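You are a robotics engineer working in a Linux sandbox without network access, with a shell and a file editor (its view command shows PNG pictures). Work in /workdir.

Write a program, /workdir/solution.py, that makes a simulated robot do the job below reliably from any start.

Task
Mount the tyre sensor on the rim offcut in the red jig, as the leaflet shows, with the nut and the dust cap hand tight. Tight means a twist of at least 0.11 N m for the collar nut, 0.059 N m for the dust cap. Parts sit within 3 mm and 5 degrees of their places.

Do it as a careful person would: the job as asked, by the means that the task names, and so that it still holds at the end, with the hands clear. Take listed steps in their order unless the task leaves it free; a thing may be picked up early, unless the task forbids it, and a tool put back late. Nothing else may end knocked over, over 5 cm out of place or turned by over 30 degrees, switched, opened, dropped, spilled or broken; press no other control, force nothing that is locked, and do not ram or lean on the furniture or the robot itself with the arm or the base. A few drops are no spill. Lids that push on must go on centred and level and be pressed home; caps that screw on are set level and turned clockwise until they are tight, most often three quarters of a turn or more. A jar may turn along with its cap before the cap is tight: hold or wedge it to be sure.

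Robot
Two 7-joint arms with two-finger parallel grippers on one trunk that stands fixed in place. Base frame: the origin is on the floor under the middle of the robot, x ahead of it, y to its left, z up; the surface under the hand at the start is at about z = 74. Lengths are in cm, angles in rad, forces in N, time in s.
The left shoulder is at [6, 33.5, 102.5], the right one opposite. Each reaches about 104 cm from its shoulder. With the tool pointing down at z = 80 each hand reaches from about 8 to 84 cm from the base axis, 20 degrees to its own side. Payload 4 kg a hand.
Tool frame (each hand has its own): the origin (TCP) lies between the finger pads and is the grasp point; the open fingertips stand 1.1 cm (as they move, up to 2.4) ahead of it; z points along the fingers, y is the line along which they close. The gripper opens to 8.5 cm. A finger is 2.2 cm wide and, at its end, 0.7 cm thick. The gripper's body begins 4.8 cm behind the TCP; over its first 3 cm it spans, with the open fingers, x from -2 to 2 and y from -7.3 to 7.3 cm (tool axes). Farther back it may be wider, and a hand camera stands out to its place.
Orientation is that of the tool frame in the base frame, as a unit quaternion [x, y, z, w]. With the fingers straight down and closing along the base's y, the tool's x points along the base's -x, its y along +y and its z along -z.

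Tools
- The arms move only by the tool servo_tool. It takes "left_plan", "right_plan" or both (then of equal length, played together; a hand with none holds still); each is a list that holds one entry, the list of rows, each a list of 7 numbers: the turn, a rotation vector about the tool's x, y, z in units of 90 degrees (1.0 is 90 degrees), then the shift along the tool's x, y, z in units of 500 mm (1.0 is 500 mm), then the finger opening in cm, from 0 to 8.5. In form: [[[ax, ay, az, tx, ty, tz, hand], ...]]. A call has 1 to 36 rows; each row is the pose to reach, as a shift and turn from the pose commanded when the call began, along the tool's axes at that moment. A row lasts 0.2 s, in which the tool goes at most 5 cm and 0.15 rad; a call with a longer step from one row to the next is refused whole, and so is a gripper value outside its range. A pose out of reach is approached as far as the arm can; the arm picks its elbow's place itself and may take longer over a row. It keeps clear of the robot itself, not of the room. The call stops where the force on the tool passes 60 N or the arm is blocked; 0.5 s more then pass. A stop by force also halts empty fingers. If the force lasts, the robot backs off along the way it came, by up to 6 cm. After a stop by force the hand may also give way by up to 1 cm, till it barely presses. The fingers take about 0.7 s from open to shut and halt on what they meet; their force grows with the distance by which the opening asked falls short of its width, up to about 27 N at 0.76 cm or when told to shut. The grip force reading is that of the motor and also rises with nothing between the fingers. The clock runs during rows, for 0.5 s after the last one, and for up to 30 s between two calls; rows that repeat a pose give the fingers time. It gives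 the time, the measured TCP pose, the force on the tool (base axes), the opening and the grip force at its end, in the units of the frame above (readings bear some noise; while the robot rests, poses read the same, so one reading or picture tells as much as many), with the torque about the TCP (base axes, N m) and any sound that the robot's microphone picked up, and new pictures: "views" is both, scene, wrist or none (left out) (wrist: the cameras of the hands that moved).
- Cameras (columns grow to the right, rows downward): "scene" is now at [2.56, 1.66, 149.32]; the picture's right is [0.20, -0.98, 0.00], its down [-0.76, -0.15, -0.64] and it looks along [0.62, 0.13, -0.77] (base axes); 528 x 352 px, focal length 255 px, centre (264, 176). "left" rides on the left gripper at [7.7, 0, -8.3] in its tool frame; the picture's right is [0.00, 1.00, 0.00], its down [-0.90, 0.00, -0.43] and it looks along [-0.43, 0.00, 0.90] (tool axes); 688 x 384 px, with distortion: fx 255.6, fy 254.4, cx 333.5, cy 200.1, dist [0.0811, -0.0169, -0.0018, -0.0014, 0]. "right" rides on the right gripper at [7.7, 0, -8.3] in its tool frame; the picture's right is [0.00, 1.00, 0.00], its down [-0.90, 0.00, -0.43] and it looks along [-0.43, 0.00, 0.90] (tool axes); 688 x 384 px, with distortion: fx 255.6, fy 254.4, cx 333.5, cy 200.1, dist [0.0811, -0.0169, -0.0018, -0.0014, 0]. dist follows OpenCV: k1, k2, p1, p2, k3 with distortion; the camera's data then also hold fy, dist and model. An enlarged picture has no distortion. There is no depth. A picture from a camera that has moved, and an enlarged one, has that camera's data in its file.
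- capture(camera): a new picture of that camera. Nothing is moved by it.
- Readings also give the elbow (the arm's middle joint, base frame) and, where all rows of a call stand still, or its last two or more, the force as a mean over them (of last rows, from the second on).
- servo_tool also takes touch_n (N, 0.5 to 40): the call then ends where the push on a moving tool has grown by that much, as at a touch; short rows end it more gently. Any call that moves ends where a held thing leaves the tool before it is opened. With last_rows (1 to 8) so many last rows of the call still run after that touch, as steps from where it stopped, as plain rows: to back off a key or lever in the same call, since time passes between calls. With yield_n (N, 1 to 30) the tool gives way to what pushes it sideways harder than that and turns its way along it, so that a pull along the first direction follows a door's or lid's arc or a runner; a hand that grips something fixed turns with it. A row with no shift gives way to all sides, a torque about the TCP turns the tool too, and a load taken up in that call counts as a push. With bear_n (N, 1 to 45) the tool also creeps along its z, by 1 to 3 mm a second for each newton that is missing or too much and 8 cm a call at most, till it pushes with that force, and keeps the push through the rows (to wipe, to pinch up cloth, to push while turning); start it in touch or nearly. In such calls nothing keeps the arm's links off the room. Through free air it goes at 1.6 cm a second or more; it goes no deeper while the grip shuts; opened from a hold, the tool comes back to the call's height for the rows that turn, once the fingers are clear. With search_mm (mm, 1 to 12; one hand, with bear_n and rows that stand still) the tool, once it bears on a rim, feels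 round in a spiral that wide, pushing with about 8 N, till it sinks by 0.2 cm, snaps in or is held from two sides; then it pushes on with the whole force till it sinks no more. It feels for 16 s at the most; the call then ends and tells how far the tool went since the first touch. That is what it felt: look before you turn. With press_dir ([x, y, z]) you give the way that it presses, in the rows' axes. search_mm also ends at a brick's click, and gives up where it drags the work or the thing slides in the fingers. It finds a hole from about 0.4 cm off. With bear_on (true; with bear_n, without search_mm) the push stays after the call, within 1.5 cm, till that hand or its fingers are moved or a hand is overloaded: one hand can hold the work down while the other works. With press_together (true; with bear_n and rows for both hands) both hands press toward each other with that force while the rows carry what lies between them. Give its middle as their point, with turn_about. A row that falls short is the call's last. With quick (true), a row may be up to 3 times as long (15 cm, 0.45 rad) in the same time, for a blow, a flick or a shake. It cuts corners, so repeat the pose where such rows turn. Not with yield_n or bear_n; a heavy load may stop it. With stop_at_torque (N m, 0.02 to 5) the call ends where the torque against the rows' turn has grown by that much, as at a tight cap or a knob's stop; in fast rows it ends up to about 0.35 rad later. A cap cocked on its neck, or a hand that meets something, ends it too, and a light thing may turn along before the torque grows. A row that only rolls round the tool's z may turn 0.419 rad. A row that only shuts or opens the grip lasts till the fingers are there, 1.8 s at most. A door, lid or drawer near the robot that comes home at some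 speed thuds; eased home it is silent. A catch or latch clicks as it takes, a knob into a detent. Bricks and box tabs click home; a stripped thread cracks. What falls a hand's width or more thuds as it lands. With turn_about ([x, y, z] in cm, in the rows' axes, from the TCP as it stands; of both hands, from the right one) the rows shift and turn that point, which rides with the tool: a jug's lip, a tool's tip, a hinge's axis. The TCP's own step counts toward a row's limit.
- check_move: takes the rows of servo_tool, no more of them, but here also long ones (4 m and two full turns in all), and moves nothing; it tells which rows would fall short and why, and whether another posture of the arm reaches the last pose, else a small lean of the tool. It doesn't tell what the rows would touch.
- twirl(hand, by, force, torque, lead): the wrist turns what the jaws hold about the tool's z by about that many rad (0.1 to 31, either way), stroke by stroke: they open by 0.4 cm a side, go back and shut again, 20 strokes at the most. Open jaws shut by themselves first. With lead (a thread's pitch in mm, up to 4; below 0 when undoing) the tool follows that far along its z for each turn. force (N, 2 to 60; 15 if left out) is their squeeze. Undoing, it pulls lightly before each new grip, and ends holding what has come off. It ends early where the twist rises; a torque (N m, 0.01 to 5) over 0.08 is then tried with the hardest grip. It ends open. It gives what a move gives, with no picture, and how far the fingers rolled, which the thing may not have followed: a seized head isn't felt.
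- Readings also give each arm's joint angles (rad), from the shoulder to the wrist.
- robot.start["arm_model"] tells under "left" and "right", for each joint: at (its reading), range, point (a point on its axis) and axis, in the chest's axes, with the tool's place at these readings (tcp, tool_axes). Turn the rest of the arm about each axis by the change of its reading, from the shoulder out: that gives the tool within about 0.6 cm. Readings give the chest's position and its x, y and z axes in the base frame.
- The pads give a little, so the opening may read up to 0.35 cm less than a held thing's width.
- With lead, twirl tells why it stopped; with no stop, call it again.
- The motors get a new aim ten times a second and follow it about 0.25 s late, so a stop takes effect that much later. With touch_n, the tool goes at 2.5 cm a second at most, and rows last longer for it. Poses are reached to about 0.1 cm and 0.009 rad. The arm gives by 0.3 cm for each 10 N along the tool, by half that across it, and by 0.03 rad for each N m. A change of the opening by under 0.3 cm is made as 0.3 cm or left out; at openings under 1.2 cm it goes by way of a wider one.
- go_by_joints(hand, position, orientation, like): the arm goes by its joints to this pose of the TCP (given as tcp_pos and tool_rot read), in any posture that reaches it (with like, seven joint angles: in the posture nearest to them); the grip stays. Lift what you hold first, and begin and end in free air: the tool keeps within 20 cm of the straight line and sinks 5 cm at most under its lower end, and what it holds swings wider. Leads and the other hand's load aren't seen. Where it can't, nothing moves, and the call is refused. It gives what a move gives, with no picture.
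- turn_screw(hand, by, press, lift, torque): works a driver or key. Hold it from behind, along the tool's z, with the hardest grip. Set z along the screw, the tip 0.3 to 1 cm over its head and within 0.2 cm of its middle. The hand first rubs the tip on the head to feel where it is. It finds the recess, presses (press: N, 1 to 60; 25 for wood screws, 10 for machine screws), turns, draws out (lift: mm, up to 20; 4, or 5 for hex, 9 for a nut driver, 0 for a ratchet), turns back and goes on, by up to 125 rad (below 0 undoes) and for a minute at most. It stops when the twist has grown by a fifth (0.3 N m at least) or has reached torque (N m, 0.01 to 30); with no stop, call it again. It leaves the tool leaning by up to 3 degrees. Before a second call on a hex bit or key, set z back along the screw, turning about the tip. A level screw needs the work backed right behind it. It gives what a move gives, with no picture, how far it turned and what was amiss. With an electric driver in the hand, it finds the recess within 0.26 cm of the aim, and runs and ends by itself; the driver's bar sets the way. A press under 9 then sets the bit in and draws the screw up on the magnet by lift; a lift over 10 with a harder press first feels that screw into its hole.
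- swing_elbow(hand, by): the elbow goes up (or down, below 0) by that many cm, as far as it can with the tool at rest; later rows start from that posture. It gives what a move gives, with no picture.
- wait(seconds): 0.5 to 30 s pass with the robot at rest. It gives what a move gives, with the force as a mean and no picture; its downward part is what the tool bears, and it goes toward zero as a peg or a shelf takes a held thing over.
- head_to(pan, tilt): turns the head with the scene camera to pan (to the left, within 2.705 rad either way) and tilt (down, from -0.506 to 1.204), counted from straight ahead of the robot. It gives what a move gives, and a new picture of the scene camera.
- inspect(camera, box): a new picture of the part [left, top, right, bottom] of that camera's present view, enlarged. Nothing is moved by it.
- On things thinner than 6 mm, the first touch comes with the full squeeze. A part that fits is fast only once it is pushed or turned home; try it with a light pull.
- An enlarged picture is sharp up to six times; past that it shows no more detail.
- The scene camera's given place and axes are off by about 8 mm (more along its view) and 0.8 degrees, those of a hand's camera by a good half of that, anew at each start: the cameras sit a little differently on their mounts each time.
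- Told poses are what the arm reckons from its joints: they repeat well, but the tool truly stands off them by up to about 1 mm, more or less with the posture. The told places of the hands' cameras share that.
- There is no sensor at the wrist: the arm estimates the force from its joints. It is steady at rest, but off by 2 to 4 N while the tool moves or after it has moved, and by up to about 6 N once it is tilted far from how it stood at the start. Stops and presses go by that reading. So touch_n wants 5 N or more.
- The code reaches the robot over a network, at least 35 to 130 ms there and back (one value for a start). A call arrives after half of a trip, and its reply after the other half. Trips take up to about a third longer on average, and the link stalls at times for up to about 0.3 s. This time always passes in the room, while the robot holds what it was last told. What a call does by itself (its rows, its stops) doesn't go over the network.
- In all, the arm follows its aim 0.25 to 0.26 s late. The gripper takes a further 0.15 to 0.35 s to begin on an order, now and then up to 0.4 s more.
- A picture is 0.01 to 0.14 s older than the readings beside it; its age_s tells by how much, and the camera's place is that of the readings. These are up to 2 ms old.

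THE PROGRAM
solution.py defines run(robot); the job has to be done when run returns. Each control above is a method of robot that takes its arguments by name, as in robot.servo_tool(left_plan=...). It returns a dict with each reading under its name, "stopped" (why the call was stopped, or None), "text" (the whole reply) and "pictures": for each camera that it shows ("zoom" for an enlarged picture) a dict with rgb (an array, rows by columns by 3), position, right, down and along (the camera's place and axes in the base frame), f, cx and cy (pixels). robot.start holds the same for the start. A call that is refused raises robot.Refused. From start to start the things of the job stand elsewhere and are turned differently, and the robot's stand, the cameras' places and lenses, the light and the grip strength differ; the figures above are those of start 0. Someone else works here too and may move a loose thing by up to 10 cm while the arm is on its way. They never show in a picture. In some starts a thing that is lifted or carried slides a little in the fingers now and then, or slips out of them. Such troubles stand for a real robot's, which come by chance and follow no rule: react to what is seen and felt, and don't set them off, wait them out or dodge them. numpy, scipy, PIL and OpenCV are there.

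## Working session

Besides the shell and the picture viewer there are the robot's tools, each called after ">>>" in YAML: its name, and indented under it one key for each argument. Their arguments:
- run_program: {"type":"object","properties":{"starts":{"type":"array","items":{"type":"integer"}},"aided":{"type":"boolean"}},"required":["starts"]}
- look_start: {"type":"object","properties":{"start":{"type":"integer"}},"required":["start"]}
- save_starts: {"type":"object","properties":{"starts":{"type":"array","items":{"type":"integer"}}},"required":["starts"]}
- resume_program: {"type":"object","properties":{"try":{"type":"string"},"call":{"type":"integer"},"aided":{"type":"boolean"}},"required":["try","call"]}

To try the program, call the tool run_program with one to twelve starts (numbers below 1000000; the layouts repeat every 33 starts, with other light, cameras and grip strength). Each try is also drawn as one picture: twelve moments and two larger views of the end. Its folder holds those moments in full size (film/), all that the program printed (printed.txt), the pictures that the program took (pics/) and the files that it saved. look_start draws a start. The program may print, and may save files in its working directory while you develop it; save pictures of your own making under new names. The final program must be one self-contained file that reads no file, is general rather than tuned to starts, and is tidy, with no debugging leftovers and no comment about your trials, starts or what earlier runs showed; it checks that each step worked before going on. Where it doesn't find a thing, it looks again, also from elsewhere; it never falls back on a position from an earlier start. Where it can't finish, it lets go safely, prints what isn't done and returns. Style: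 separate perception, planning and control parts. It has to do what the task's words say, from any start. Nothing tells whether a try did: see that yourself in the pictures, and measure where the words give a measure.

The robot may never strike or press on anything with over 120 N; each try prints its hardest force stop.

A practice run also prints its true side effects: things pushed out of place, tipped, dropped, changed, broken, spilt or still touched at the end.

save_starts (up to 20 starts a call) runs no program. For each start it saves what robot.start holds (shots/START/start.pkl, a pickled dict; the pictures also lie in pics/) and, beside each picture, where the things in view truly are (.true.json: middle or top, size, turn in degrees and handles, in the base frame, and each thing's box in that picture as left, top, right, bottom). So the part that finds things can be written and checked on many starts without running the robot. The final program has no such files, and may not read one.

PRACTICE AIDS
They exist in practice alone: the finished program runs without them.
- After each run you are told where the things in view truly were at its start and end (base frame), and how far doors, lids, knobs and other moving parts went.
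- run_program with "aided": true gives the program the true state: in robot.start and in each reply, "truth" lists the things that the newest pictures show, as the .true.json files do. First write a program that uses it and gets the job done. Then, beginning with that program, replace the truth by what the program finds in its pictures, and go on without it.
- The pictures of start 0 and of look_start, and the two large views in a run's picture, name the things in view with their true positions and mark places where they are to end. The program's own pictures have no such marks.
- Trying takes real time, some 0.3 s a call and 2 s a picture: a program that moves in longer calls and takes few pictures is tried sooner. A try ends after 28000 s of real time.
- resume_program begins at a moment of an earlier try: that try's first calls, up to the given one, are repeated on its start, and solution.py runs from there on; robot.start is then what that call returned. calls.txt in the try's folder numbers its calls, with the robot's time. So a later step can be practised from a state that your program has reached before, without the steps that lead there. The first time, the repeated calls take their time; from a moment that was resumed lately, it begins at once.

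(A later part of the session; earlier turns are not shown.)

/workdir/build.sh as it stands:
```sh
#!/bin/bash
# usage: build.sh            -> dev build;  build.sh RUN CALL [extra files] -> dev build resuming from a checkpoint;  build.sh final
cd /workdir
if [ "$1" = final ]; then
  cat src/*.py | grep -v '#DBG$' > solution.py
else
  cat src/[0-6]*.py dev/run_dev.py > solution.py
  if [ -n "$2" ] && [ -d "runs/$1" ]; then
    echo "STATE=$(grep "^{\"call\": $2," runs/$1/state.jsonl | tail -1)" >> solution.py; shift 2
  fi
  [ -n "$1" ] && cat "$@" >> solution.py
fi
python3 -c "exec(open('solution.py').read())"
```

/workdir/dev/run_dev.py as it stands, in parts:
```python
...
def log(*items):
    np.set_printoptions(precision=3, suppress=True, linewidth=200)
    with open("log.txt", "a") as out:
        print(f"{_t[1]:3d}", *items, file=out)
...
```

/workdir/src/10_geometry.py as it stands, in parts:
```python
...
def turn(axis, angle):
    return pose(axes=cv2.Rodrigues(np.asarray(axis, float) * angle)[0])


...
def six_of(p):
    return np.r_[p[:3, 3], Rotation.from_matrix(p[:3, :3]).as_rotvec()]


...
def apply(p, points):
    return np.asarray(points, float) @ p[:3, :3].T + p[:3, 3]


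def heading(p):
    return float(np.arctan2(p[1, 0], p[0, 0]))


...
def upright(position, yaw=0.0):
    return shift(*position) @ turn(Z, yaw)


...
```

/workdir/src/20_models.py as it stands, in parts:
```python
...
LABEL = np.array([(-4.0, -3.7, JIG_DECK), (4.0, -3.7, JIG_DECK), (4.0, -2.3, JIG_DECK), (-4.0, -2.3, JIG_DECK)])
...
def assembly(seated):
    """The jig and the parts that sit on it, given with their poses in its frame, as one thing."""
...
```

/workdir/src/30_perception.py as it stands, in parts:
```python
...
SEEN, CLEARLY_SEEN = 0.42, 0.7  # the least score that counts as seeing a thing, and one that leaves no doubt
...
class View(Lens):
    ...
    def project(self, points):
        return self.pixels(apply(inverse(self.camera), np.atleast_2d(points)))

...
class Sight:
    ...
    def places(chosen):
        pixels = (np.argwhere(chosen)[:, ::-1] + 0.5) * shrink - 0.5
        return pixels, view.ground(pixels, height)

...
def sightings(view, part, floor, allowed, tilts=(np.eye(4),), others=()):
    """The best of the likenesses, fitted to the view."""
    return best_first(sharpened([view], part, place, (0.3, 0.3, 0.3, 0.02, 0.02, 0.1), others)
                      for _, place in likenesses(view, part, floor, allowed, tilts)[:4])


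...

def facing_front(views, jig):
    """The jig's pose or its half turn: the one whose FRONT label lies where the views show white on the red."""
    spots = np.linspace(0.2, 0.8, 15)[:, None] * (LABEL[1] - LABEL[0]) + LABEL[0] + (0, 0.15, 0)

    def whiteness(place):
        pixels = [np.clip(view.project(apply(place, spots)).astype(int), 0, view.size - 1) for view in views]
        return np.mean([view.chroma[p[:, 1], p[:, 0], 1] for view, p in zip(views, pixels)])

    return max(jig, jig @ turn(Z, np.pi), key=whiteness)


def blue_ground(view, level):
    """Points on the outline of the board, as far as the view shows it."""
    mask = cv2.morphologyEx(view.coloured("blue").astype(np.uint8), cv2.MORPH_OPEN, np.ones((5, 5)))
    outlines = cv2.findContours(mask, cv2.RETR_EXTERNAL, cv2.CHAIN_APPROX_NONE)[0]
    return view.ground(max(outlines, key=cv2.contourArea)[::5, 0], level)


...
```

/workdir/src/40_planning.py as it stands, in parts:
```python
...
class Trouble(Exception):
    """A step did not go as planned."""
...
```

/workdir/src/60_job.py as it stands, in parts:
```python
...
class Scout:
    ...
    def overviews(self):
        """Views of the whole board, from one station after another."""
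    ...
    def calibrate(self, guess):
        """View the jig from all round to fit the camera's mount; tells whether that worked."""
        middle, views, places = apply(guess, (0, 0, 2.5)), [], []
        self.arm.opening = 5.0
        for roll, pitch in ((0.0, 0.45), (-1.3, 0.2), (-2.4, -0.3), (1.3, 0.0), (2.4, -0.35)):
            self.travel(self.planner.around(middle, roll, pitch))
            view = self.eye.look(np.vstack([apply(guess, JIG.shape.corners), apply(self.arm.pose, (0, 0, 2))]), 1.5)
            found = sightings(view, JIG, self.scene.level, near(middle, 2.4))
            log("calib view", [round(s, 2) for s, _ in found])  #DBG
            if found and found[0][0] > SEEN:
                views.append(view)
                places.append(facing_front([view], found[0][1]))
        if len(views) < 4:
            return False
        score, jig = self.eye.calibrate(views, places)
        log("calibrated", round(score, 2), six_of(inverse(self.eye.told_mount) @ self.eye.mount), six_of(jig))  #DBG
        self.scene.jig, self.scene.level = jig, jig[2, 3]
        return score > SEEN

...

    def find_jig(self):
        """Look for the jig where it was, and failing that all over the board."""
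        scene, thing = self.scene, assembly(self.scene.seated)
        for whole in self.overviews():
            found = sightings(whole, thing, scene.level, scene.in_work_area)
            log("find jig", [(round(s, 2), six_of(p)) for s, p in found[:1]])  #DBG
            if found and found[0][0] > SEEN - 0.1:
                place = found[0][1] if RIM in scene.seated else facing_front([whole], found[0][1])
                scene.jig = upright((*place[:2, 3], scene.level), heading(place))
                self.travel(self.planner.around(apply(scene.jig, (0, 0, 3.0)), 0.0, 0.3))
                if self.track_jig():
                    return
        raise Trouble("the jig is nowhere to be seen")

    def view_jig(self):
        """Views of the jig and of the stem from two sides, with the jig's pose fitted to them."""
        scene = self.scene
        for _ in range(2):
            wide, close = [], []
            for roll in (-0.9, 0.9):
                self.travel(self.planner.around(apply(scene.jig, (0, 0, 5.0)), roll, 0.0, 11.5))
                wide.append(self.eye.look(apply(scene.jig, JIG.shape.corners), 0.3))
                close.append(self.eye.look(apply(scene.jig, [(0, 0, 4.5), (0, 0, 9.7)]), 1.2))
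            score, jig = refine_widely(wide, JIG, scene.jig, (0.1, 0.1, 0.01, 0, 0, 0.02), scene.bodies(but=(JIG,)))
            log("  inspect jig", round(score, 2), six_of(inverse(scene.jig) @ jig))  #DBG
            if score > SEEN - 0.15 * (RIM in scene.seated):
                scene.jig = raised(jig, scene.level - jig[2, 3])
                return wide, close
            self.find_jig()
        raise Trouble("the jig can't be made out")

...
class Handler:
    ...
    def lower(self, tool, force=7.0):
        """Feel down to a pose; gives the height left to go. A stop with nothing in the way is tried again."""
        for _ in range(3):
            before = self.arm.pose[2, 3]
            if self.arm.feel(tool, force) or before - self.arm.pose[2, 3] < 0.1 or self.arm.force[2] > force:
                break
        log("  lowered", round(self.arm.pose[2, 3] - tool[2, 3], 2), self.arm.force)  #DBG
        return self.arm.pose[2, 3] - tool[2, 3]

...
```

>>> run_program:
  starts: [12,17,21]

```text
start 12: the program ran to its end; ended at 808 s after 263 calls; force stops 0; side effects: none; picture: runs/041_start12/film.png
truly, at the start (base frame, cm): valve jig middle [70.3, -0.7, 78.3], turned -113.0 degrees; upright tyre sensor middle [65.0, 19.0, 78.7], turned -90.0 degrees; sealing grommet middle [73.0, -17.0, 76.3], turned -90.0 degrees; wheel rim offcut middle [75.9, 21.0, 76.9], turned -90.0 degrees; collar nut middle [66.0, -23.1, 76.0], turned 83.0 degrees; dust cap middle [62.7, 9.1, 75.9], turned -77.0 degrees; blue parts board middle [68.0, -1.0, 75.1], turned -90.0 degrees
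truly, at the end (base frame, cm): valve jig middle [68.5, 0.2, 78.3], turned -111.0 degrees; upright tyre sensor middle [68.5, 0.2, 80.5], turned -112.0 degrees; wheel rim offcut middle [68.9, 0.0, 81.4], turned -112.0 degrees; collar nut middle [68.5, 0.2, 81.8], turned 19.0 degrees; dust cap middle [68.5, 0.2, 83.9], turned -84.0 degrees; blue parts board middle [68.0, -1.0, 75.1], turned -90.0 degrees; valve mount leaflet middle [94.8, -1.0, 87.3], turned -90.0 degrees

start 17: the program ran to its end; ended at 762 s after 258 calls; force stops 0; side effects: none; picture: runs/041_start17/film.png
truly, at the start (base frame, cm): valve jig middle [60.0, 11.9, 78.3], turned 87.0 degrees; upright tyre sensor middle [60.0, 29.0, 78.7], turned -90.0 degrees; sealing grommet middle [68.0, -7.0, 76.3], turned -90.0 degrees; wheel rim offcut middle [70.9, 31.0, 76.9], turned -90.0 degrees; collar nut middle [63.0, -14.0, 76.4], turned -90.0 degrees; dust cap middle [53.3, 14.0, 75.9], turned 140.0 degrees; blue parts board middle [63.0, 9.0, 75.1], turned -90.0 degrees
truly, at the end (base frame, cm): valve jig middle [60.0, 11.9, 78.3], turned 87.0 degrees; upright tyre sensor middle [60.0, 11.9, 80.5], turned -94.0 degrees; wheel rim offcut middle [59.6, 11.9, 81.4], turned 87.0 degrees; collar nut middle [60.0, 11.9, 81.8], turned -93.0 degrees; dust cap middle [60.0, 11.9, 83.9], turned 122.0 degrees; blue parts board middle [63.0, 9.0, 75.1], turned -90.0 degrees; valve mount leaflet middle [89.8, 9.0, 87.3], turned -90.0 degrees

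start 21: the program ran to its end; ended at 824 s after 292 calls; force stops 0; side effects: none; picture: runs/041_start21/film.png
truly, at the start (base frame, cm): valve jig middle [66.4, 5.2, 78.3], turned 49.0 degrees; upright tyre sensor middle [60.0, 19.0, 78.7], turned -90.0 degrees; sealing grommet middle [68.0, -17.0, 76.3], turned -90.0 degrees; wheel rim offcut middle [70.9, 21.0, 76.9], turned -90.0 degrees; collar nut middle [63.0, -24.0, 76.4], turned -90.0 degrees; dust cap middle [53.8, -3.3, 75.9], turned 178.0 degrees; blue parts board middle [63.0, -1.0, 75.1], turned -90.0 degrees
truly, at the end (base frame, cm): valve jig middle [66.3, 5.2, 78.3], turned 49.0 degrees; upright tyre sensor middle [66.3, 5.2, 80.5], turned 48.0 degrees; wheel rim offcut middle [66.0, 5.5, 81.4], turned 48.0 degrees; collar nut middle [66.3, 5.2, 81.8], turned -94.0 degrees; dust cap middle [66.3, 5.2, 83.9], turned -178.0 degrees; blue parts board middle [63.0, -1.0, 75.1], turned -90.0 degrees; valve mount leaflet middle [89.8, -1.0, 87.3], turned -90.0 degrees
```

```bash
cd /workdir; for s in 12 17 21; do echo == $s; cat runs/041_start$s/log.txt | sed 's/np.float64//g; s/array//g; s/  */ /g' | grep -E "MOVE|find jig| jig 0\.[0-5]| jig -|TROUBLE|above its|slide" | cut -c1-120; done
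```

```text
== 12
 21 slide jig [-0.228 -2.531 0. 0. 0. 0. ] Grip(point=(-5.1, 0, 4.5), width=1.6, depth=0.6, spin=1.5707963267948966, rol
 39 MOVE JIG 6.0 3.5860676129506053
 42 jig -0.02 [-0.105 0.13 -0. 0. 0. -0.009]
 44 find jig [(0.61, ([68.437, 0.242, 75.227, 0.014, 0.009, -1.938]))]
 55 part above its seat by -0.02 [ 0.049 -0.046]
 72 MOVE JIG 6.0 4.260780447122722
 75 jig -0.03 [ 0.088 -0.029 -0. 0. 0. -0.006]
 78 find jig [(0.67, ([68.426, 0.237, 75.22 , 0.01 , 0.003, -1.94 ]))]
 88 part above its seat by -0.16 [-0.011 -0.037]
106 MOVE JIG 1.5 3.7687019410126474
109 jig -0.02 [ 0.054 0.088 -0. 0. 0. -0.045]
112 find jig [(0.52, ([68.44 , 0.272, 75.336, 0.005, -0.025, 1.207]))]
114 jig 0.05 [ 0.067 0.022 0. 0. 0. -0.01 ]
116 find jig [(0.74, ([68.516, 0.252, 75.094, 0.002, -0. , -1.944]))]
118 jig 0.05 [ 0.062 -0.045 0. 0. 0. -0.001]
120 find jig [(0.71, ([68.486, 0.099, 75.094, 0.005, -0.011, -1.946]))]
122 jig 0.05 [-0.103 -0.054 -0.002 0. 0. -0.015]
124 find jig [(0.63, ([68.442, 0.229, 75.161, -0.005, -0.004, -1.942]))]
126 jig 0.06 [ 0.004 0.039 0. 0. 0. -0.005]
128 find jig [(0.51, ([68.429, 0.12 , 75.059, 0.005, -0.003, -1.944]))]
130 jig 0.06 [-0.07 0.006 0.001 0. 0. -0.004]
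132 find jig [(0.29, ([65.883, -1.714, 75.304, 0.011, 0.005, -1.98 ]))]
132 TROUBLE the jig is nowhere to be seen 5.57 [40.56 -1.03 97.09]
159 part above its seat by -0.03 [0.035 0.048]
167 inspect jig 0.39 [ 0.011 -0.008 0.005 0. 0. -0.001]
176 MOVE JIG 3.0 2.0074877889751495
179 jig 0.04 [-0.212 0.197 -0. 0. 0. 0.021]
181 find jig [(0.79, ([68.492, 0.144, 74.959, 0.007, -0.009, -1.947]))]
186 jig 0.56 [-0.032 -0.021 -0.006 0. 0. -0. ]
189 jig 0.57 [ 0.02 0.012 -0.005 0. 0. -0. ]
192 part above its seat by 0.0 [ 0.046 -0.022]
217 inspect jig 0.36 [-0.006 0.026 0.006 0. 0. -0. ]
227 MOVE JIG 1.5 2.933806884171059
230 jig -0.01 [-0.095 -0.143 0. 0. 0. -0.016]
232 find jig [(0.69, ([68.456, 0.117, 74.931, 0.004, -0.013, -1.95 ]))]
242 part above its seat by 0.04 [ 0.08 -0.007]
262 inspect jig 0.38 [ 0.031 0.004 0.007 0. 0. -0.002]
== 17
 32 MOVE JIG 3.0 1.940408176205215
 35 jig 0.14 [-0.274 0.206 -0. 0. 0. 0.003]
 37 find jig [(0.64, ([59.971, 11.956, 75.118, 0.002, 0.008, 1.532]))]
 48 part above its seat by 0.0 [0.012 0.009]
 65 MOVE JIG 1.5 2.39400787978221
 68 jig 0.08 [-0.164 0.004 -0. 0. 0. 0.031]
 70 find jig [(0.75, ([59.953, 11.949, 75.125, -0.001, 0.006, 1.53 ]))]
 81 part above its seat by 0.04 [0.063 0.001]
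 99 MOVE JIG 1.5 3.181491371495193
103 jig 0.12 [ 0.144 -0.005 -0.002 0. 0. -0.043]
105 find jig [(0.13, ([57.965, 14.792, 75.037, 0.004, 0.014, -3.051]))]
107 find jig [(0.74, ([59.99 , 12.05 , 75.02 , -0.005, 0.003, 1.531]))]
109 jig 0.17 [-0.101 -0.02 -0.002 0. 0. -0.002]
111 find jig [(0.67, ([60.054, 11.899, 74.914, -0.002, 0.005, 1.529]))]
113 jig 0.14 [ 0.066 0.048 -0.001 0. 0. -0.001]
115 find jig [(0.72, ([59.981, 11.948, 75.051, -0.005, 0.001, 1.53 ]))]
117 jig 0.23 [ 0.053 -0.073 -0.001 0. 0. -0.012]
119 find jig [(0.3, ([59.978, 11.755, 74.734, 0.006, 0.004, 1.532]))]
121 find jig [(0.68, ([60.051, 12.001, 75.202, 0. , -0.022, -1.62 ]))]
123 jig 0.16 [-0.09 0.049 -0.001 0. 0. 0.007]
123 TROUBLE the jig is nowhere to be seen 5.6 [55.92 14.76 90.56]
150 part above its seat by -0.04 [-0.035 0.006]
158 inspect jig 0.46 [-0.052 0.008 0.004 0. 0. 0.001]
167 MOVE JIG 6.0 4.048879511423156
170 jig -0.02 [ 0.369 0.187 0. 0. 0. -0.04 ]
172 find jig [(0.86, ([60.02 , 11.952, 75.126, -0.003, -0.003, 1.53 ]))]
183 part above its seat by 0.04 [-0.011 0.025]
211 inspect jig 0.44 [ 0.08 -0.006 -0.001 0. 0. 0.001]
221 MOVE JIG 3.0 3.9682325847786233
224 jig -0.0 [ 0.057 0.04 -0. 0. 0. -0.07 ]
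226 find jig [(0.77, ([59.924, 12.066, 75.026, 0.014, 0.004, 1.531]))]
237 part above its seat by 0.02 [ 0.043 -0.039]
257 inspect jig 0.44 [ 0.028 -0.004 0.001 0. 0. -0.001]
== 21
 31 MOVE JIG 9.0 3.8072433729018127
 34 jig -0.03 [ 0.369 -0.036 0. 0. 0. -0.017]
 37 find jig [(0.66, ([66.355, 5.283, 75.187, 0.007, 0.004, 0.857]))]
 48 part above its seat by 0.04 [ 0.056 -0.004]
 66 MOVE JIG 1.5 3.3433223569577457
 70 jig 0.06 [-0.012 0.021 -0. 0. 0. -0.039]
 72 find jig [(0.66, ([66.292, 5.251, 75.282, -0.001, 0.017, 0.853]))]
 83 part above its seat by -0.03 [ 0.056 -0.043]
102 MOVE JIG 6.0 3.933233554738348
106 jig 0.01 [-0.12 0.107 0. 0. 0. -0.039]
108 find jig []
110 find jig [(0.7, ([66.318, 5.324, 75.263, 0.003, 0.003, 0.857]))]
112 jig 0.11 [ 0.008 -0.1 -0. 0. 0. 0.002]
114 find jig [(0.73, ([66.376, 5.256, 75.273, -0.002, 0.008, 0.851]))]
116 jig 0.09 [0.006 0.015 0.001 0. 0. 0.007]
118 find jig [(0.72, ([66.299, 5.302, 75.281, 0.001, 0.007, 0.857]))]
120 jig 0.11 [ 0.039 -0.107 -0.001 0. 0. 0.002]
122 find jig []
124 find jig [(0.08, ([60.619, 0.583, 75.4 , -0. , 0.001, -1.124]))]
124 TROUBLE the jig is nowhere to be seen 5.56 [35.82 -0.87 96.54]
151 part above its seat by 0.46 [ 0.097 -0.047]
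154 part above its seat by 0.47 [0.117 0.053]
157 part above its seat by 0.46 [-0.013 -0.077]
160 part above its seat by 0.46 [ 0.057 -0.087]
163 part above its seat by 0.46 [-0.013 -0.007]
166 part above its seat by 0.48 [0.087 0.073]
169 part above its seat by 0.48 [-0.043 -0.017]
172 part above its seat by 0.48 [-0.003 -0.017]
175 part above its seat by 0.47 [-0.023 -0.027]
185 part above its seat by 0.48 [-0.022 -0.013]
188 part above its seat by 0.0 [0.028 0.097]
197 inspect jig 0.53 [-0.062 0.061 0.005 0. 0. 0.003]
206 MOVE JIG 9.0 1.989404934977649
209 jig 0.05 [-0.043 -0.031 0. 0. 0. 0.017]
211 find jig [(0.8, ([66.363, 5.311, 75.121, 0.01 , 0.001, 0.863]))]
219 jig 0.59 [-0.018 -0.025 0.004 0. 0. 0. ]
222 part above its seat by -0.03 [ 0.015 -0.046]
247 inspect jig 0.49 [-0.035 -0.021 0.004 0. 0. -0.005]
256 MOVE JIG 9.0 1.989404934977649
259 jig 0.06 [ 0.014 0.056 -0. 0. 0. -0.004]
261 find jig [(0.68, ([66.343, 5.241, 75.132, 0.009, 0.003, 0.861]))]
271 part above its seat by -0.02 [ 0.058 -0.039]
291 inspect jig 0.5 [-0.001 0.008 0.002 0. 0. -0.005]
```

```bash
cd /workdir; python3 - <<'EOF'
def sub(f,a,b,cnt=1):
    s=open(f).read(); assert s.count(a)>=1,(f,a); open(f,'w').write(s.replace(a,b,cnt))
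p='src/30_perception.py'
s=open(p).read()
i=s.index('def facing_front('); j=s.index('def blue_ground(')
s=s[:i]+'''def turned_like(place, other):
    """The pose or its half turn, whichever faces more nearly like the other."""
    return place if place[:3, 0] @ other[:3, 0] > 0 else place @ turn(Z, np.pi)


def facing_front(views, places):
    """The jig's pose in each view, turned so that its FRONT label lies where the views show white on the red."""
    spots = np.linspace(0.2, 0.8, 15)[:, None] * (LABEL[1] - LABEL[0]) + LABEL[0] + (0, 0.15, 0)

    def whiteness(poses):
        pixels = [np.clip(v.project(apply(p, spots)).astype(int), 0, v.size - 1) for v, p in zip(views, poses)]
        return np.mean([view.chroma[p[:, 1], p[:, 0], 1] for view, p in zip(views, pixels)])

    return max(([turned_like(place, places[0] @ turn(Z, angle)) for place in places] for angle in (0, np.pi)),
               key=whiteness)


'''+s[j:]
open(p,'w').write(s)
j='src/60_job.py'
sub(j,"places.append(facing_front([view], found[0][1]))","places.append(found[0][1])")
sub(j,"self.eye.calibrate(views, places)","self.eye.calibrate(views, facing_front(views, places))")
s=open(j).read()
i=s.index('    def find_jig(self):'); k=s.index('    def view_jig(self):')
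s=s[:i]+'''    def find_jig(self):
        """Look all over the board for the jig, which has been pushed aside but not turned round."""
        scene, thing = self.scene, assembly(self.scene.seated)
        for whole in self.overviews():
            found = sightings(whole, thing, scene.level, scene.in_work_area)
            log("find jig", [(round(s, 2), six_of(p)) for s, p in found[:1]])  #DBG
            if found and found[0][0] > SEEN + 0.1:
                place = turned_like(found[0][1], scene.jig)
                scene.jig = upright((*place[:2, 3], scene.level), heading(place))
                return
        raise Trouble("the jig is nowhere to be seen")

'''+s[k:]
s=s.replace('''        for _ in range(2):
            wide, close = [], []''','''        for _ in range(3):
            wide, close = [], []''')
open(j,'w').write(s)
EOF
./build.sh
```

```text
(no output)
```

>>> run_program:
  starts: [33,34,35,37,39,40,41,43,44,46,47,48]

```text
start 33: the program ran to its end; ended at 595 s after 189 calls; force stops 0; side effects: none; picture: runs/042_start33/film.png
truly, at the start (base frame, cm): valve jig middle [72.2, 14.9, 78.3], turned 95.0 degrees; upright tyre sensor middle [60.0, 29.0, 78.7], turned -90.0 degrees; sealing grommet middle [68.0, -7.0, 76.3], turned -90.0 degrees; wheel rim offcut middle [70.9, 31.0, 76.9], turned -90.0 degrees; collar nut middle [70.8, -13.9, 76.0], turned -67.0 degrees; dust cap middle [49.1, -3.5, 75.9], turned -3.0 degrees; blue parts board middle [63.0, 9.0, 75.1], turned -90.0 degrees
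truly, at the end (base frame, cm): valve jig middle [72.2, 15.0, 78.3], turned 95.0 degrees; upright tyre sensor middle [72.2, 15.0, 80.5], turned -86.0 degrees; sealing grommet middle [72.2, 15.0, 80.5], turned -122.0 degrees; wheel rim offcut middle [71.8, 15.0, 81.4], turned 94.0 degrees; collar nut middle [72.2, 15.0, 81.8], turned -102.0 degrees; dust cap middle [72.2, 15.0, 83.9], turned 36.0 degrees; valve mount leaflet middle [89.8, 9.0, 87.3], turned -90.0 degrees; blue parts board middle [63.0, 9.0, 75.1], turned -90.0 degrees

start 34: the program ran to its end; ended at 592 s after 185 calls; force stops 0; side effects: none; picture: runs/042_start34/film.png
truly, at the start (base frame, cm): valve jig middle [66.2, 7.3, 78.3], turned -18.0 degrees; upright tyre sensor middle [60.0, 24.0, 78.7], turned -90.0 degrees; sealing grommet middle [68.0, -12.0, 76.3], turned -90.0 degrees; wheel rim offcut middle [70.9, 26.0, 76.9], turned -90.0 degrees; collar nut middle [59.3, -10.2, 76.0], turned 140.0 degrees; dust cap middle [50.8, -11.8, 75.9], turned -101.0 degrees; blue parts board middle [63.0, 4.0, 75.1], turned -90.0 degrees
truly, at the end (base frame, cm): valve jig middle [66.2, 7.3, 78.3], turned -18.0 degrees; upright tyre sensor middle [66.2, 7.4, 80.5], turned -19.0 degrees; sealing grommet middle [66.2, 7.3, 80.5], turned -62.0 degrees; wheel rim offcut middle [66.3, 7.7, 81.4], turned -19.0 degrees; collar nut middle [66.2, 7.4, 81.8], turned -163.0 degrees; dust cap middle [66.2, 7.4, 83.9], turned -74.0 degrees; blue parts board middle [63.0, 4.0, 75.1], turned -90.0 degrees; valve mount leaflet middle [89.8, 4.0, 87.3], turned -90.0 degrees

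start 35: the program ran to its end; ended at 596 s after 189 calls; force stops 0; side effects: none; picture: runs/042_start35/film.png
truly, at the start (base frame, cm): valve jig middle [64.2, 14.7, 78.3], turned -125.0 degrees; upright tyre sensor middle [60.0, 29.0, 78.7], turned -90.0 degrees; sealing grommet middle [68.0, -7.0, 76.3], turned -90.0 degrees; wheel rim offcut middle [70.9, 31.0, 76.9], turned -90.0 degrees; collar nut middle [63.0, -14.0, 76.4], turned -90.0 degrees; dust cap middle [56.2, 3.0, 75.9], turned -47.0 degrees; blue parts board middle [63.0, 9.0, 75.1], turned -90.0 degrees; valve mount leaflet middle [89.8, 9.0, 87.3], turned -90.0 degrees
truly, at the end (base frame, cm): valve jig middle [64.2, 14.7, 78.3], turned -125.0 degrees; upright tyre sensor middle [64.2, 14.7, 80.5], turned 55.0 degrees; sealing grommet middle [64.2, 14.6, 80.5], turned 15.0 degrees; wheel rim offcut middle [64.5, 14.4, 81.4], turned -125.0 degrees; collar nut middle [64.2, 14.6, 81.8], turned -91.0 degrees; dust cap middle [64.2, 14.6, 83.9], turned -40.0 degrees; blue parts board middle [63.0, 9.0, 75.1], turned -90.0 degrees; valve mount leaflet middle [89.8, 9.0, 87.3], turned -90.0 degrees

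start 37: the program ran to its end; ended at 608 s after 198 calls; force stops 0; side effects: none; picture: runs/042_start37/film.png
truly, at the start (base frame, cm): valve jig middle [67.1, 15.0, 78.3], turned -99.0 degrees; upright tyre sensor middle [60.0, 29.0, 78.7], turned -90.0 degrees; sealing grommet middle [68.0, -7.0, 76.3], turned -90.0 degrees; wheel rim offcut middle [70.9, 31.0, 76.9], turned -90.0 degrees; collar nut middle [72.0, -14.2, 76.0], turned 94.0 degrees; dust cap middle [49.9, 0.9, 75.9], turned -79.0 degrees; blue parts board middle [63.0, 9.0, 75.1], turned -90.0 degrees
truly, at the end (base frame, cm): valve jig middle [67.1, 15.1, 78.3], turned -99.0 degrees; upright tyre sensor middle [67.1, 15.1, 80.5], turned -100.0 degrees; sealing grommet middle [67.2, 15.1, 80.5], turned -170.0 degrees; wheel rim offcut middle [67.5, 15.0, 81.4], turned -100.0 degrees; collar nut middle [67.1, 15.1, 81.8], turned 41.0 degrees; dust cap middle [67.1, 15.1, 83.9], turned -58.0 degrees; blue parts board middle [63.0, 9.0, 75.1], turned -90.0 degrees; valve mount leaflet middle [89.8, 9.0, 87.3], turned -90.0 degrees

start 39: the program ran to its end; ended at 701 s after 269 calls; force stops 0; side effects: none; picture: runs/042_start39/film.png
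truly, at the start (base frame, cm): valve jig middle [60.5, 11.6, 78.3], turned 61.0 degrees; upright tyre sensor middle [60.0, 29.0, 78.7], turned -90.0 degrees; sealing grommet middle [68.0, -7.0, 76.3], turned -90.0 degrees; wheel rim offcut middle [70.9, 31.0, 76.9], turned -90.0 degrees; collar nut middle [59.5, -4.1, 76.0], turned 151.0 degrees; dust cap middle [48.0, -7.4, 75.9], turned 63.0 degrees; blue parts board middle [63.0, 9.0, 75.1], turned -90.0 degrees
truly, at the end (base frame, cm): valve jig middle [60.5, 11.7, 78.3], turned 61.0 degrees; upright tyre sensor middle [60.5, 11.6, 80.5], turned -120.0 degrees; wheel rim offcut middle [60.2, 11.8, 81.4], turned 60.0 degrees; collar nut middle [60.5, 11.6, 81.8], turned 79.0 degrees; dust cap middle [60.5, 11.6, 83.9], turned 91.0 degrees; blue parts board middle [63.0, 9.0, 75.1], turned -90.0 degrees; valve mount leaflet middle [89.8, 9.0, 87.3], turned -90.0 degrees

start 40: the program ran to its end; ended at 636 s after 212 calls; force stops 0; side effects: none; picture: runs/042_start40/film.png
truly, at the start (base frame, cm): valve jig middle [69.6, 12.9, 78.3], turned 108.0 degrees; upright tyre sensor middle [60.0, 29.0, 78.7], turned -90.0 degrees; sealing grommet middle [68.0, -7.0, 76.3], turned -90.0 degrees; wheel rim offcut middle [70.9, 31.0, 76.9], turned -90.0 degrees; collar nut middle [63.0, -14.0, 76.4], turned -90.0 degrees; dust cap middle [58.0, 17.7, 75.9], turned 152.0 degrees; blue parts board middle [63.0, 9.0, 75.1], turned -90.0 degrees
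truly, at the end (base frame, cm): valve jig middle [69.6, 13.0, 78.3], turned 108.0 degrees; upright tyre sensor middle [69.6, 13.0, 80.5], turned -73.0 degrees; wheel rim offcut middle [69.2, 12.9, 81.4], turned 107.0 degrees; collar nut middle [69.6, 13.0, 81.8], turned -87.0 degrees; dust cap middle [69.6, 13.0, 83.9], turned 154.0 degrees; blue parts board middle [63.0, 9.0, 75.1], turned -90.0 degrees; valve mount leaflet middle [89.8, 9.0, 87.3], turned -90.0 degrees

start 41: the program ran to its end; ended at 604 s after 196 calls; force stops 0; side effects: none; picture: runs/042_start41/film.png
truly, at the start (base frame, cm): valve jig middle [67.4, 9.8, 78.3], turned -133.0 degrees; upright tyre sensor middle [60.0, 29.0, 78.7], turned -90.0 degrees; sealing grommet middle [68.0, -7.0, 76.3], turned -90.0 degrees; wheel rim offcut middle [70.9, 31.0, 76.9], turned -90.0 degrees; collar nut middle [68.6, -13.2, 76.0], turned 24.0 degrees; dust cap middle [53.9, 25.0, 75.9], turned -2.0 degrees; blue parts board middle [63.0, 9.0, 75.1], turned -90.0 degrees
truly, at the end (base frame, cm): valve jig middle [67.4, 9.8, 78.3], turned -133.0 degrees; upright tyre sensor middle [67.4, 9.8, 80.5], turned 46.0 degrees; sealing grommet middle [67.4, 9.8, 80.5], turned -27.0 degrees; wheel rim offcut middle [67.7, 9.5, 81.4], turned -134.0 degrees; collar nut middle [67.4, 9.8, 81.8], turned 32.0 degrees; dust cap middle [67.4, 9.8, 83.9], turned -16.0 degrees; blue parts board middle [63.0, 9.0, 75.1], turned -90.0 degrees; valve mount leaflet middle [89.8, 9.0, 87.3], turned -90.0 degrees

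start 43: the program ran to its end; ended at 579 s after 185 calls; force stops 0; side effects: none; picture: runs/042_start43/film.png
truly, at the start (base frame, cm): valve jig middle [69.9, 4.7, 78.3], turned 152.0 degrees; upright tyre sensor middle [60.0, 24.0, 78.7], turned -90.0 degrees; sealing grommet middle [68.0, -12.0, 76.3], turned -90.0 degrees; wheel rim offcut middle [70.9, 26.0, 76.9], turned -90.0 degrees; collar nut middle [59.2, -15.3, 76.0], turned -40.0 degrees; dust cap middle [47.3, -15.1, 75.9], turned -40.0 degrees; blue parts board middle [63.0, 4.0, 75.1], turned -90.0 degrees
truly, at the end (base frame, cm): valve jig middle [69.9, 4.7, 78.3], turned 152.0 degrees; upright tyre sensor middle [69.9, 4.7, 80.5], turned -29.0 degrees; sealing grommet middle [69.8, 4.7, 80.5], turned -71.0 degrees; wheel rim offcut middle [69.7, 4.4, 81.4], turned 152.0 degrees; collar nut middle [69.9, 4.7, 81.8], turned -38.0 degrees; dust cap middle [69.9, 4.7, 83.9], turned -12.0 degrees; blue parts board middle [63.0, 4.0, 75.1], turned -90.0 degrees; valve mount leaflet middle [89.8, 4.0, 87.3], turned -90.0 degrees

start 44: the program ran to its end; ended at 632 s after 209 calls; force stops 0; side effects: none; picture: runs/042_start44/film.png
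truly, at the start (base frame, cm): valve jig middle [66.3, 11.1, 78.3], turned 57.0 degrees; upright tyre sensor middle [60.0, 29.0, 78.7], turned -90.0 degrees; sealing grommet middle [68.0, -7.0, 76.3], turned -90.0 degrees; wheel rim offcut middle [70.9, 31.0, 76.9], turned -90.0 degrees; collar nut middle [59.3, -12.4, 76.0], turned 61.0 degrees; dust cap middle [55.0, 22.6, 75.9], turned 16.0 degrees; blue parts board middle [63.0, 9.0, 75.1], turned -90.0 degrees
truly, at the end (base frame, cm): valve jig middle [66.3, 11.1, 78.3], turned 57.0 degrees; upright tyre sensor middle [66.3, 11.1, 80.5], turned 56.0 degrees; sealing grommet middle [66.3, 11.1, 80.5], turned 11.0 degrees; wheel rim offcut middle [65.9, 11.3, 81.4], turned 56.0 degrees; collar nut middle [66.3, 11.1, 81.8], turned 31.0 degrees; dust cap middle [66.3, 11.1, 83.9], turned 11.0 degrees; blue parts board middle [63.0, 9.0, 75.1], turned -90.0 degrees; valve mount leaflet middle [89.8, 9.0, 87.3], turned -90.0 degrees

start 46: the program ran to its end; ended at 1746 s after 519 calls; force stops 0; side effects: none; picture: runs/042_start46/film.png
truly, at the start (base frame, cm): valve jig middle [72.1, 3.9, 78.3], turned 121.0 degrees; upright tyre sensor middle [60.0, 29.0, 78.7], turned -90.0 degrees; sealing grommet middle [68.0, -7.0, 76.3], turned -90.0 degrees; wheel rim offcut middle [70.9, 31.0, 76.9], turned -90.0 degrees; collar nut middle [63.0, -14.0, 76.4], turned -90.0 degrees; dust cap middle [52.4, 17.0, 75.9], turned -63.0 degrees; blue parts board middle [63.0, 9.0, 75.1], turned -90.0 degrees
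truly, at the end (base frame, cm): valve jig middle [70.7, 4.6, 78.3], turned 122.0 degrees; upright tyre sensor middle [60.9, 33.0, 77.3], turned 88.0 degrees; sealing grommet middle [68.0, -7.0, 76.3], turned -90.0 degrees; collar nut middle [63.0, -14.0, 76.4], turned -90.0 degrees; dust cap middle [52.4, 17.0, 75.9], turned -63.0 degrees; blue parts board middle [63.0, 9.0, 75.1], turned -90.0 degrees
Stopped, as the sensor is nowhere to be seen. Not done: fit the sensor, fit the grommet, fit the rim, tighten the collar nut, tighten the dust cap, put the jig back.

start 47: the program ran to its end; ended at 586 s after 189 calls; force stops 0; side effects: none; picture: runs/042_start47/film.png
truly, at the start (base frame, cm): valve jig middle [70.2, 10.6, 78.3], turned 105.0 degrees; upright tyre sensor middle [60.0, 29.0, 78.7], turned -90.0 degrees; sealing grommet middle [68.0, -7.0, 76.3], turned -90.0 degrees; wheel rim offcut middle [70.9, 31.0, 76.9], turned -90.0 degrees; collar nut middle [63.0, -14.0, 76.4], turned -90.0 degrees; dust cap middle [49.7, 2.4, 75.9], turned 179.0 degrees; blue parts board middle [63.0, 9.0, 75.1], turned -90.0 degrees
truly, at the end (base frame, cm): valve jig middle [70.2, 10.6, 78.3], turned 105.0 degrees; upright tyre sensor middle [70.2, 10.6, 80.5], turned -76.0 degrees; sealing grommet middle [70.2, 10.6, 80.5], turned -120.0 degrees; wheel rim offcut middle [69.8, 10.5, 81.4], turned 105.0 degrees; collar nut middle [70.2, 10.6, 81.8], turned -91.0 degrees; dust cap middle [70.2, 10.6, 83.9], turned -166.0 degrees; blue parts board middle [63.0, 9.0, 75.1], turned -90.0 degrees; valve mount leaflet middle [89.8, 9.0, 87.3], turned -90.0 degrees

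start 48: the program ran to its end; ended at 568 s after 201 calls; force stops 0; side effects: none; picture: runs/042_start48/film.png
truly, at the start (base frame, cm): valve jig middle [60.4, 13.4, 78.3], turned -77.0 degrees; upright tyre sensor middle [60.0, 29.0, 78.7], turned -90.0 degrees; sealing grommet middle [68.0, -7.0, 76.3], turned -90.0 degrees; wheel rim offcut middle [70.9, 31.0, 76.9], turned -90.0 degrees; collar nut middle [63.0, -14.0, 76.4], turned -90.0 degrees; dust cap middle [50.1, 20.4, 75.9], turned -127.0 degrees; blue parts board middle [63.0, 9.0, 75.1], turned -90.0 degrees
truly, at the end (base frame, cm): valve jig middle [60.4, 13.4, 78.3], turned -77.0 degrees; upright tyre sensor middle [60.4, 13.4, 80.5], turned -78.0 degrees; wheel rim offcut middle [60.8, 13.5, 81.4], turned -78.0 degrees; collar nut middle [60.4, 13.4, 81.8], turned -87.0 degrees; dust cap middle [60.4, 13.4, 83.9], turned -146.0 degrees; blue parts board middle [63.0, 9.0, 75.1], turned -90.0 degrees; valve mount leaflet middle [89.8, 9.0, 87.3], turned -90.0 degrees
```

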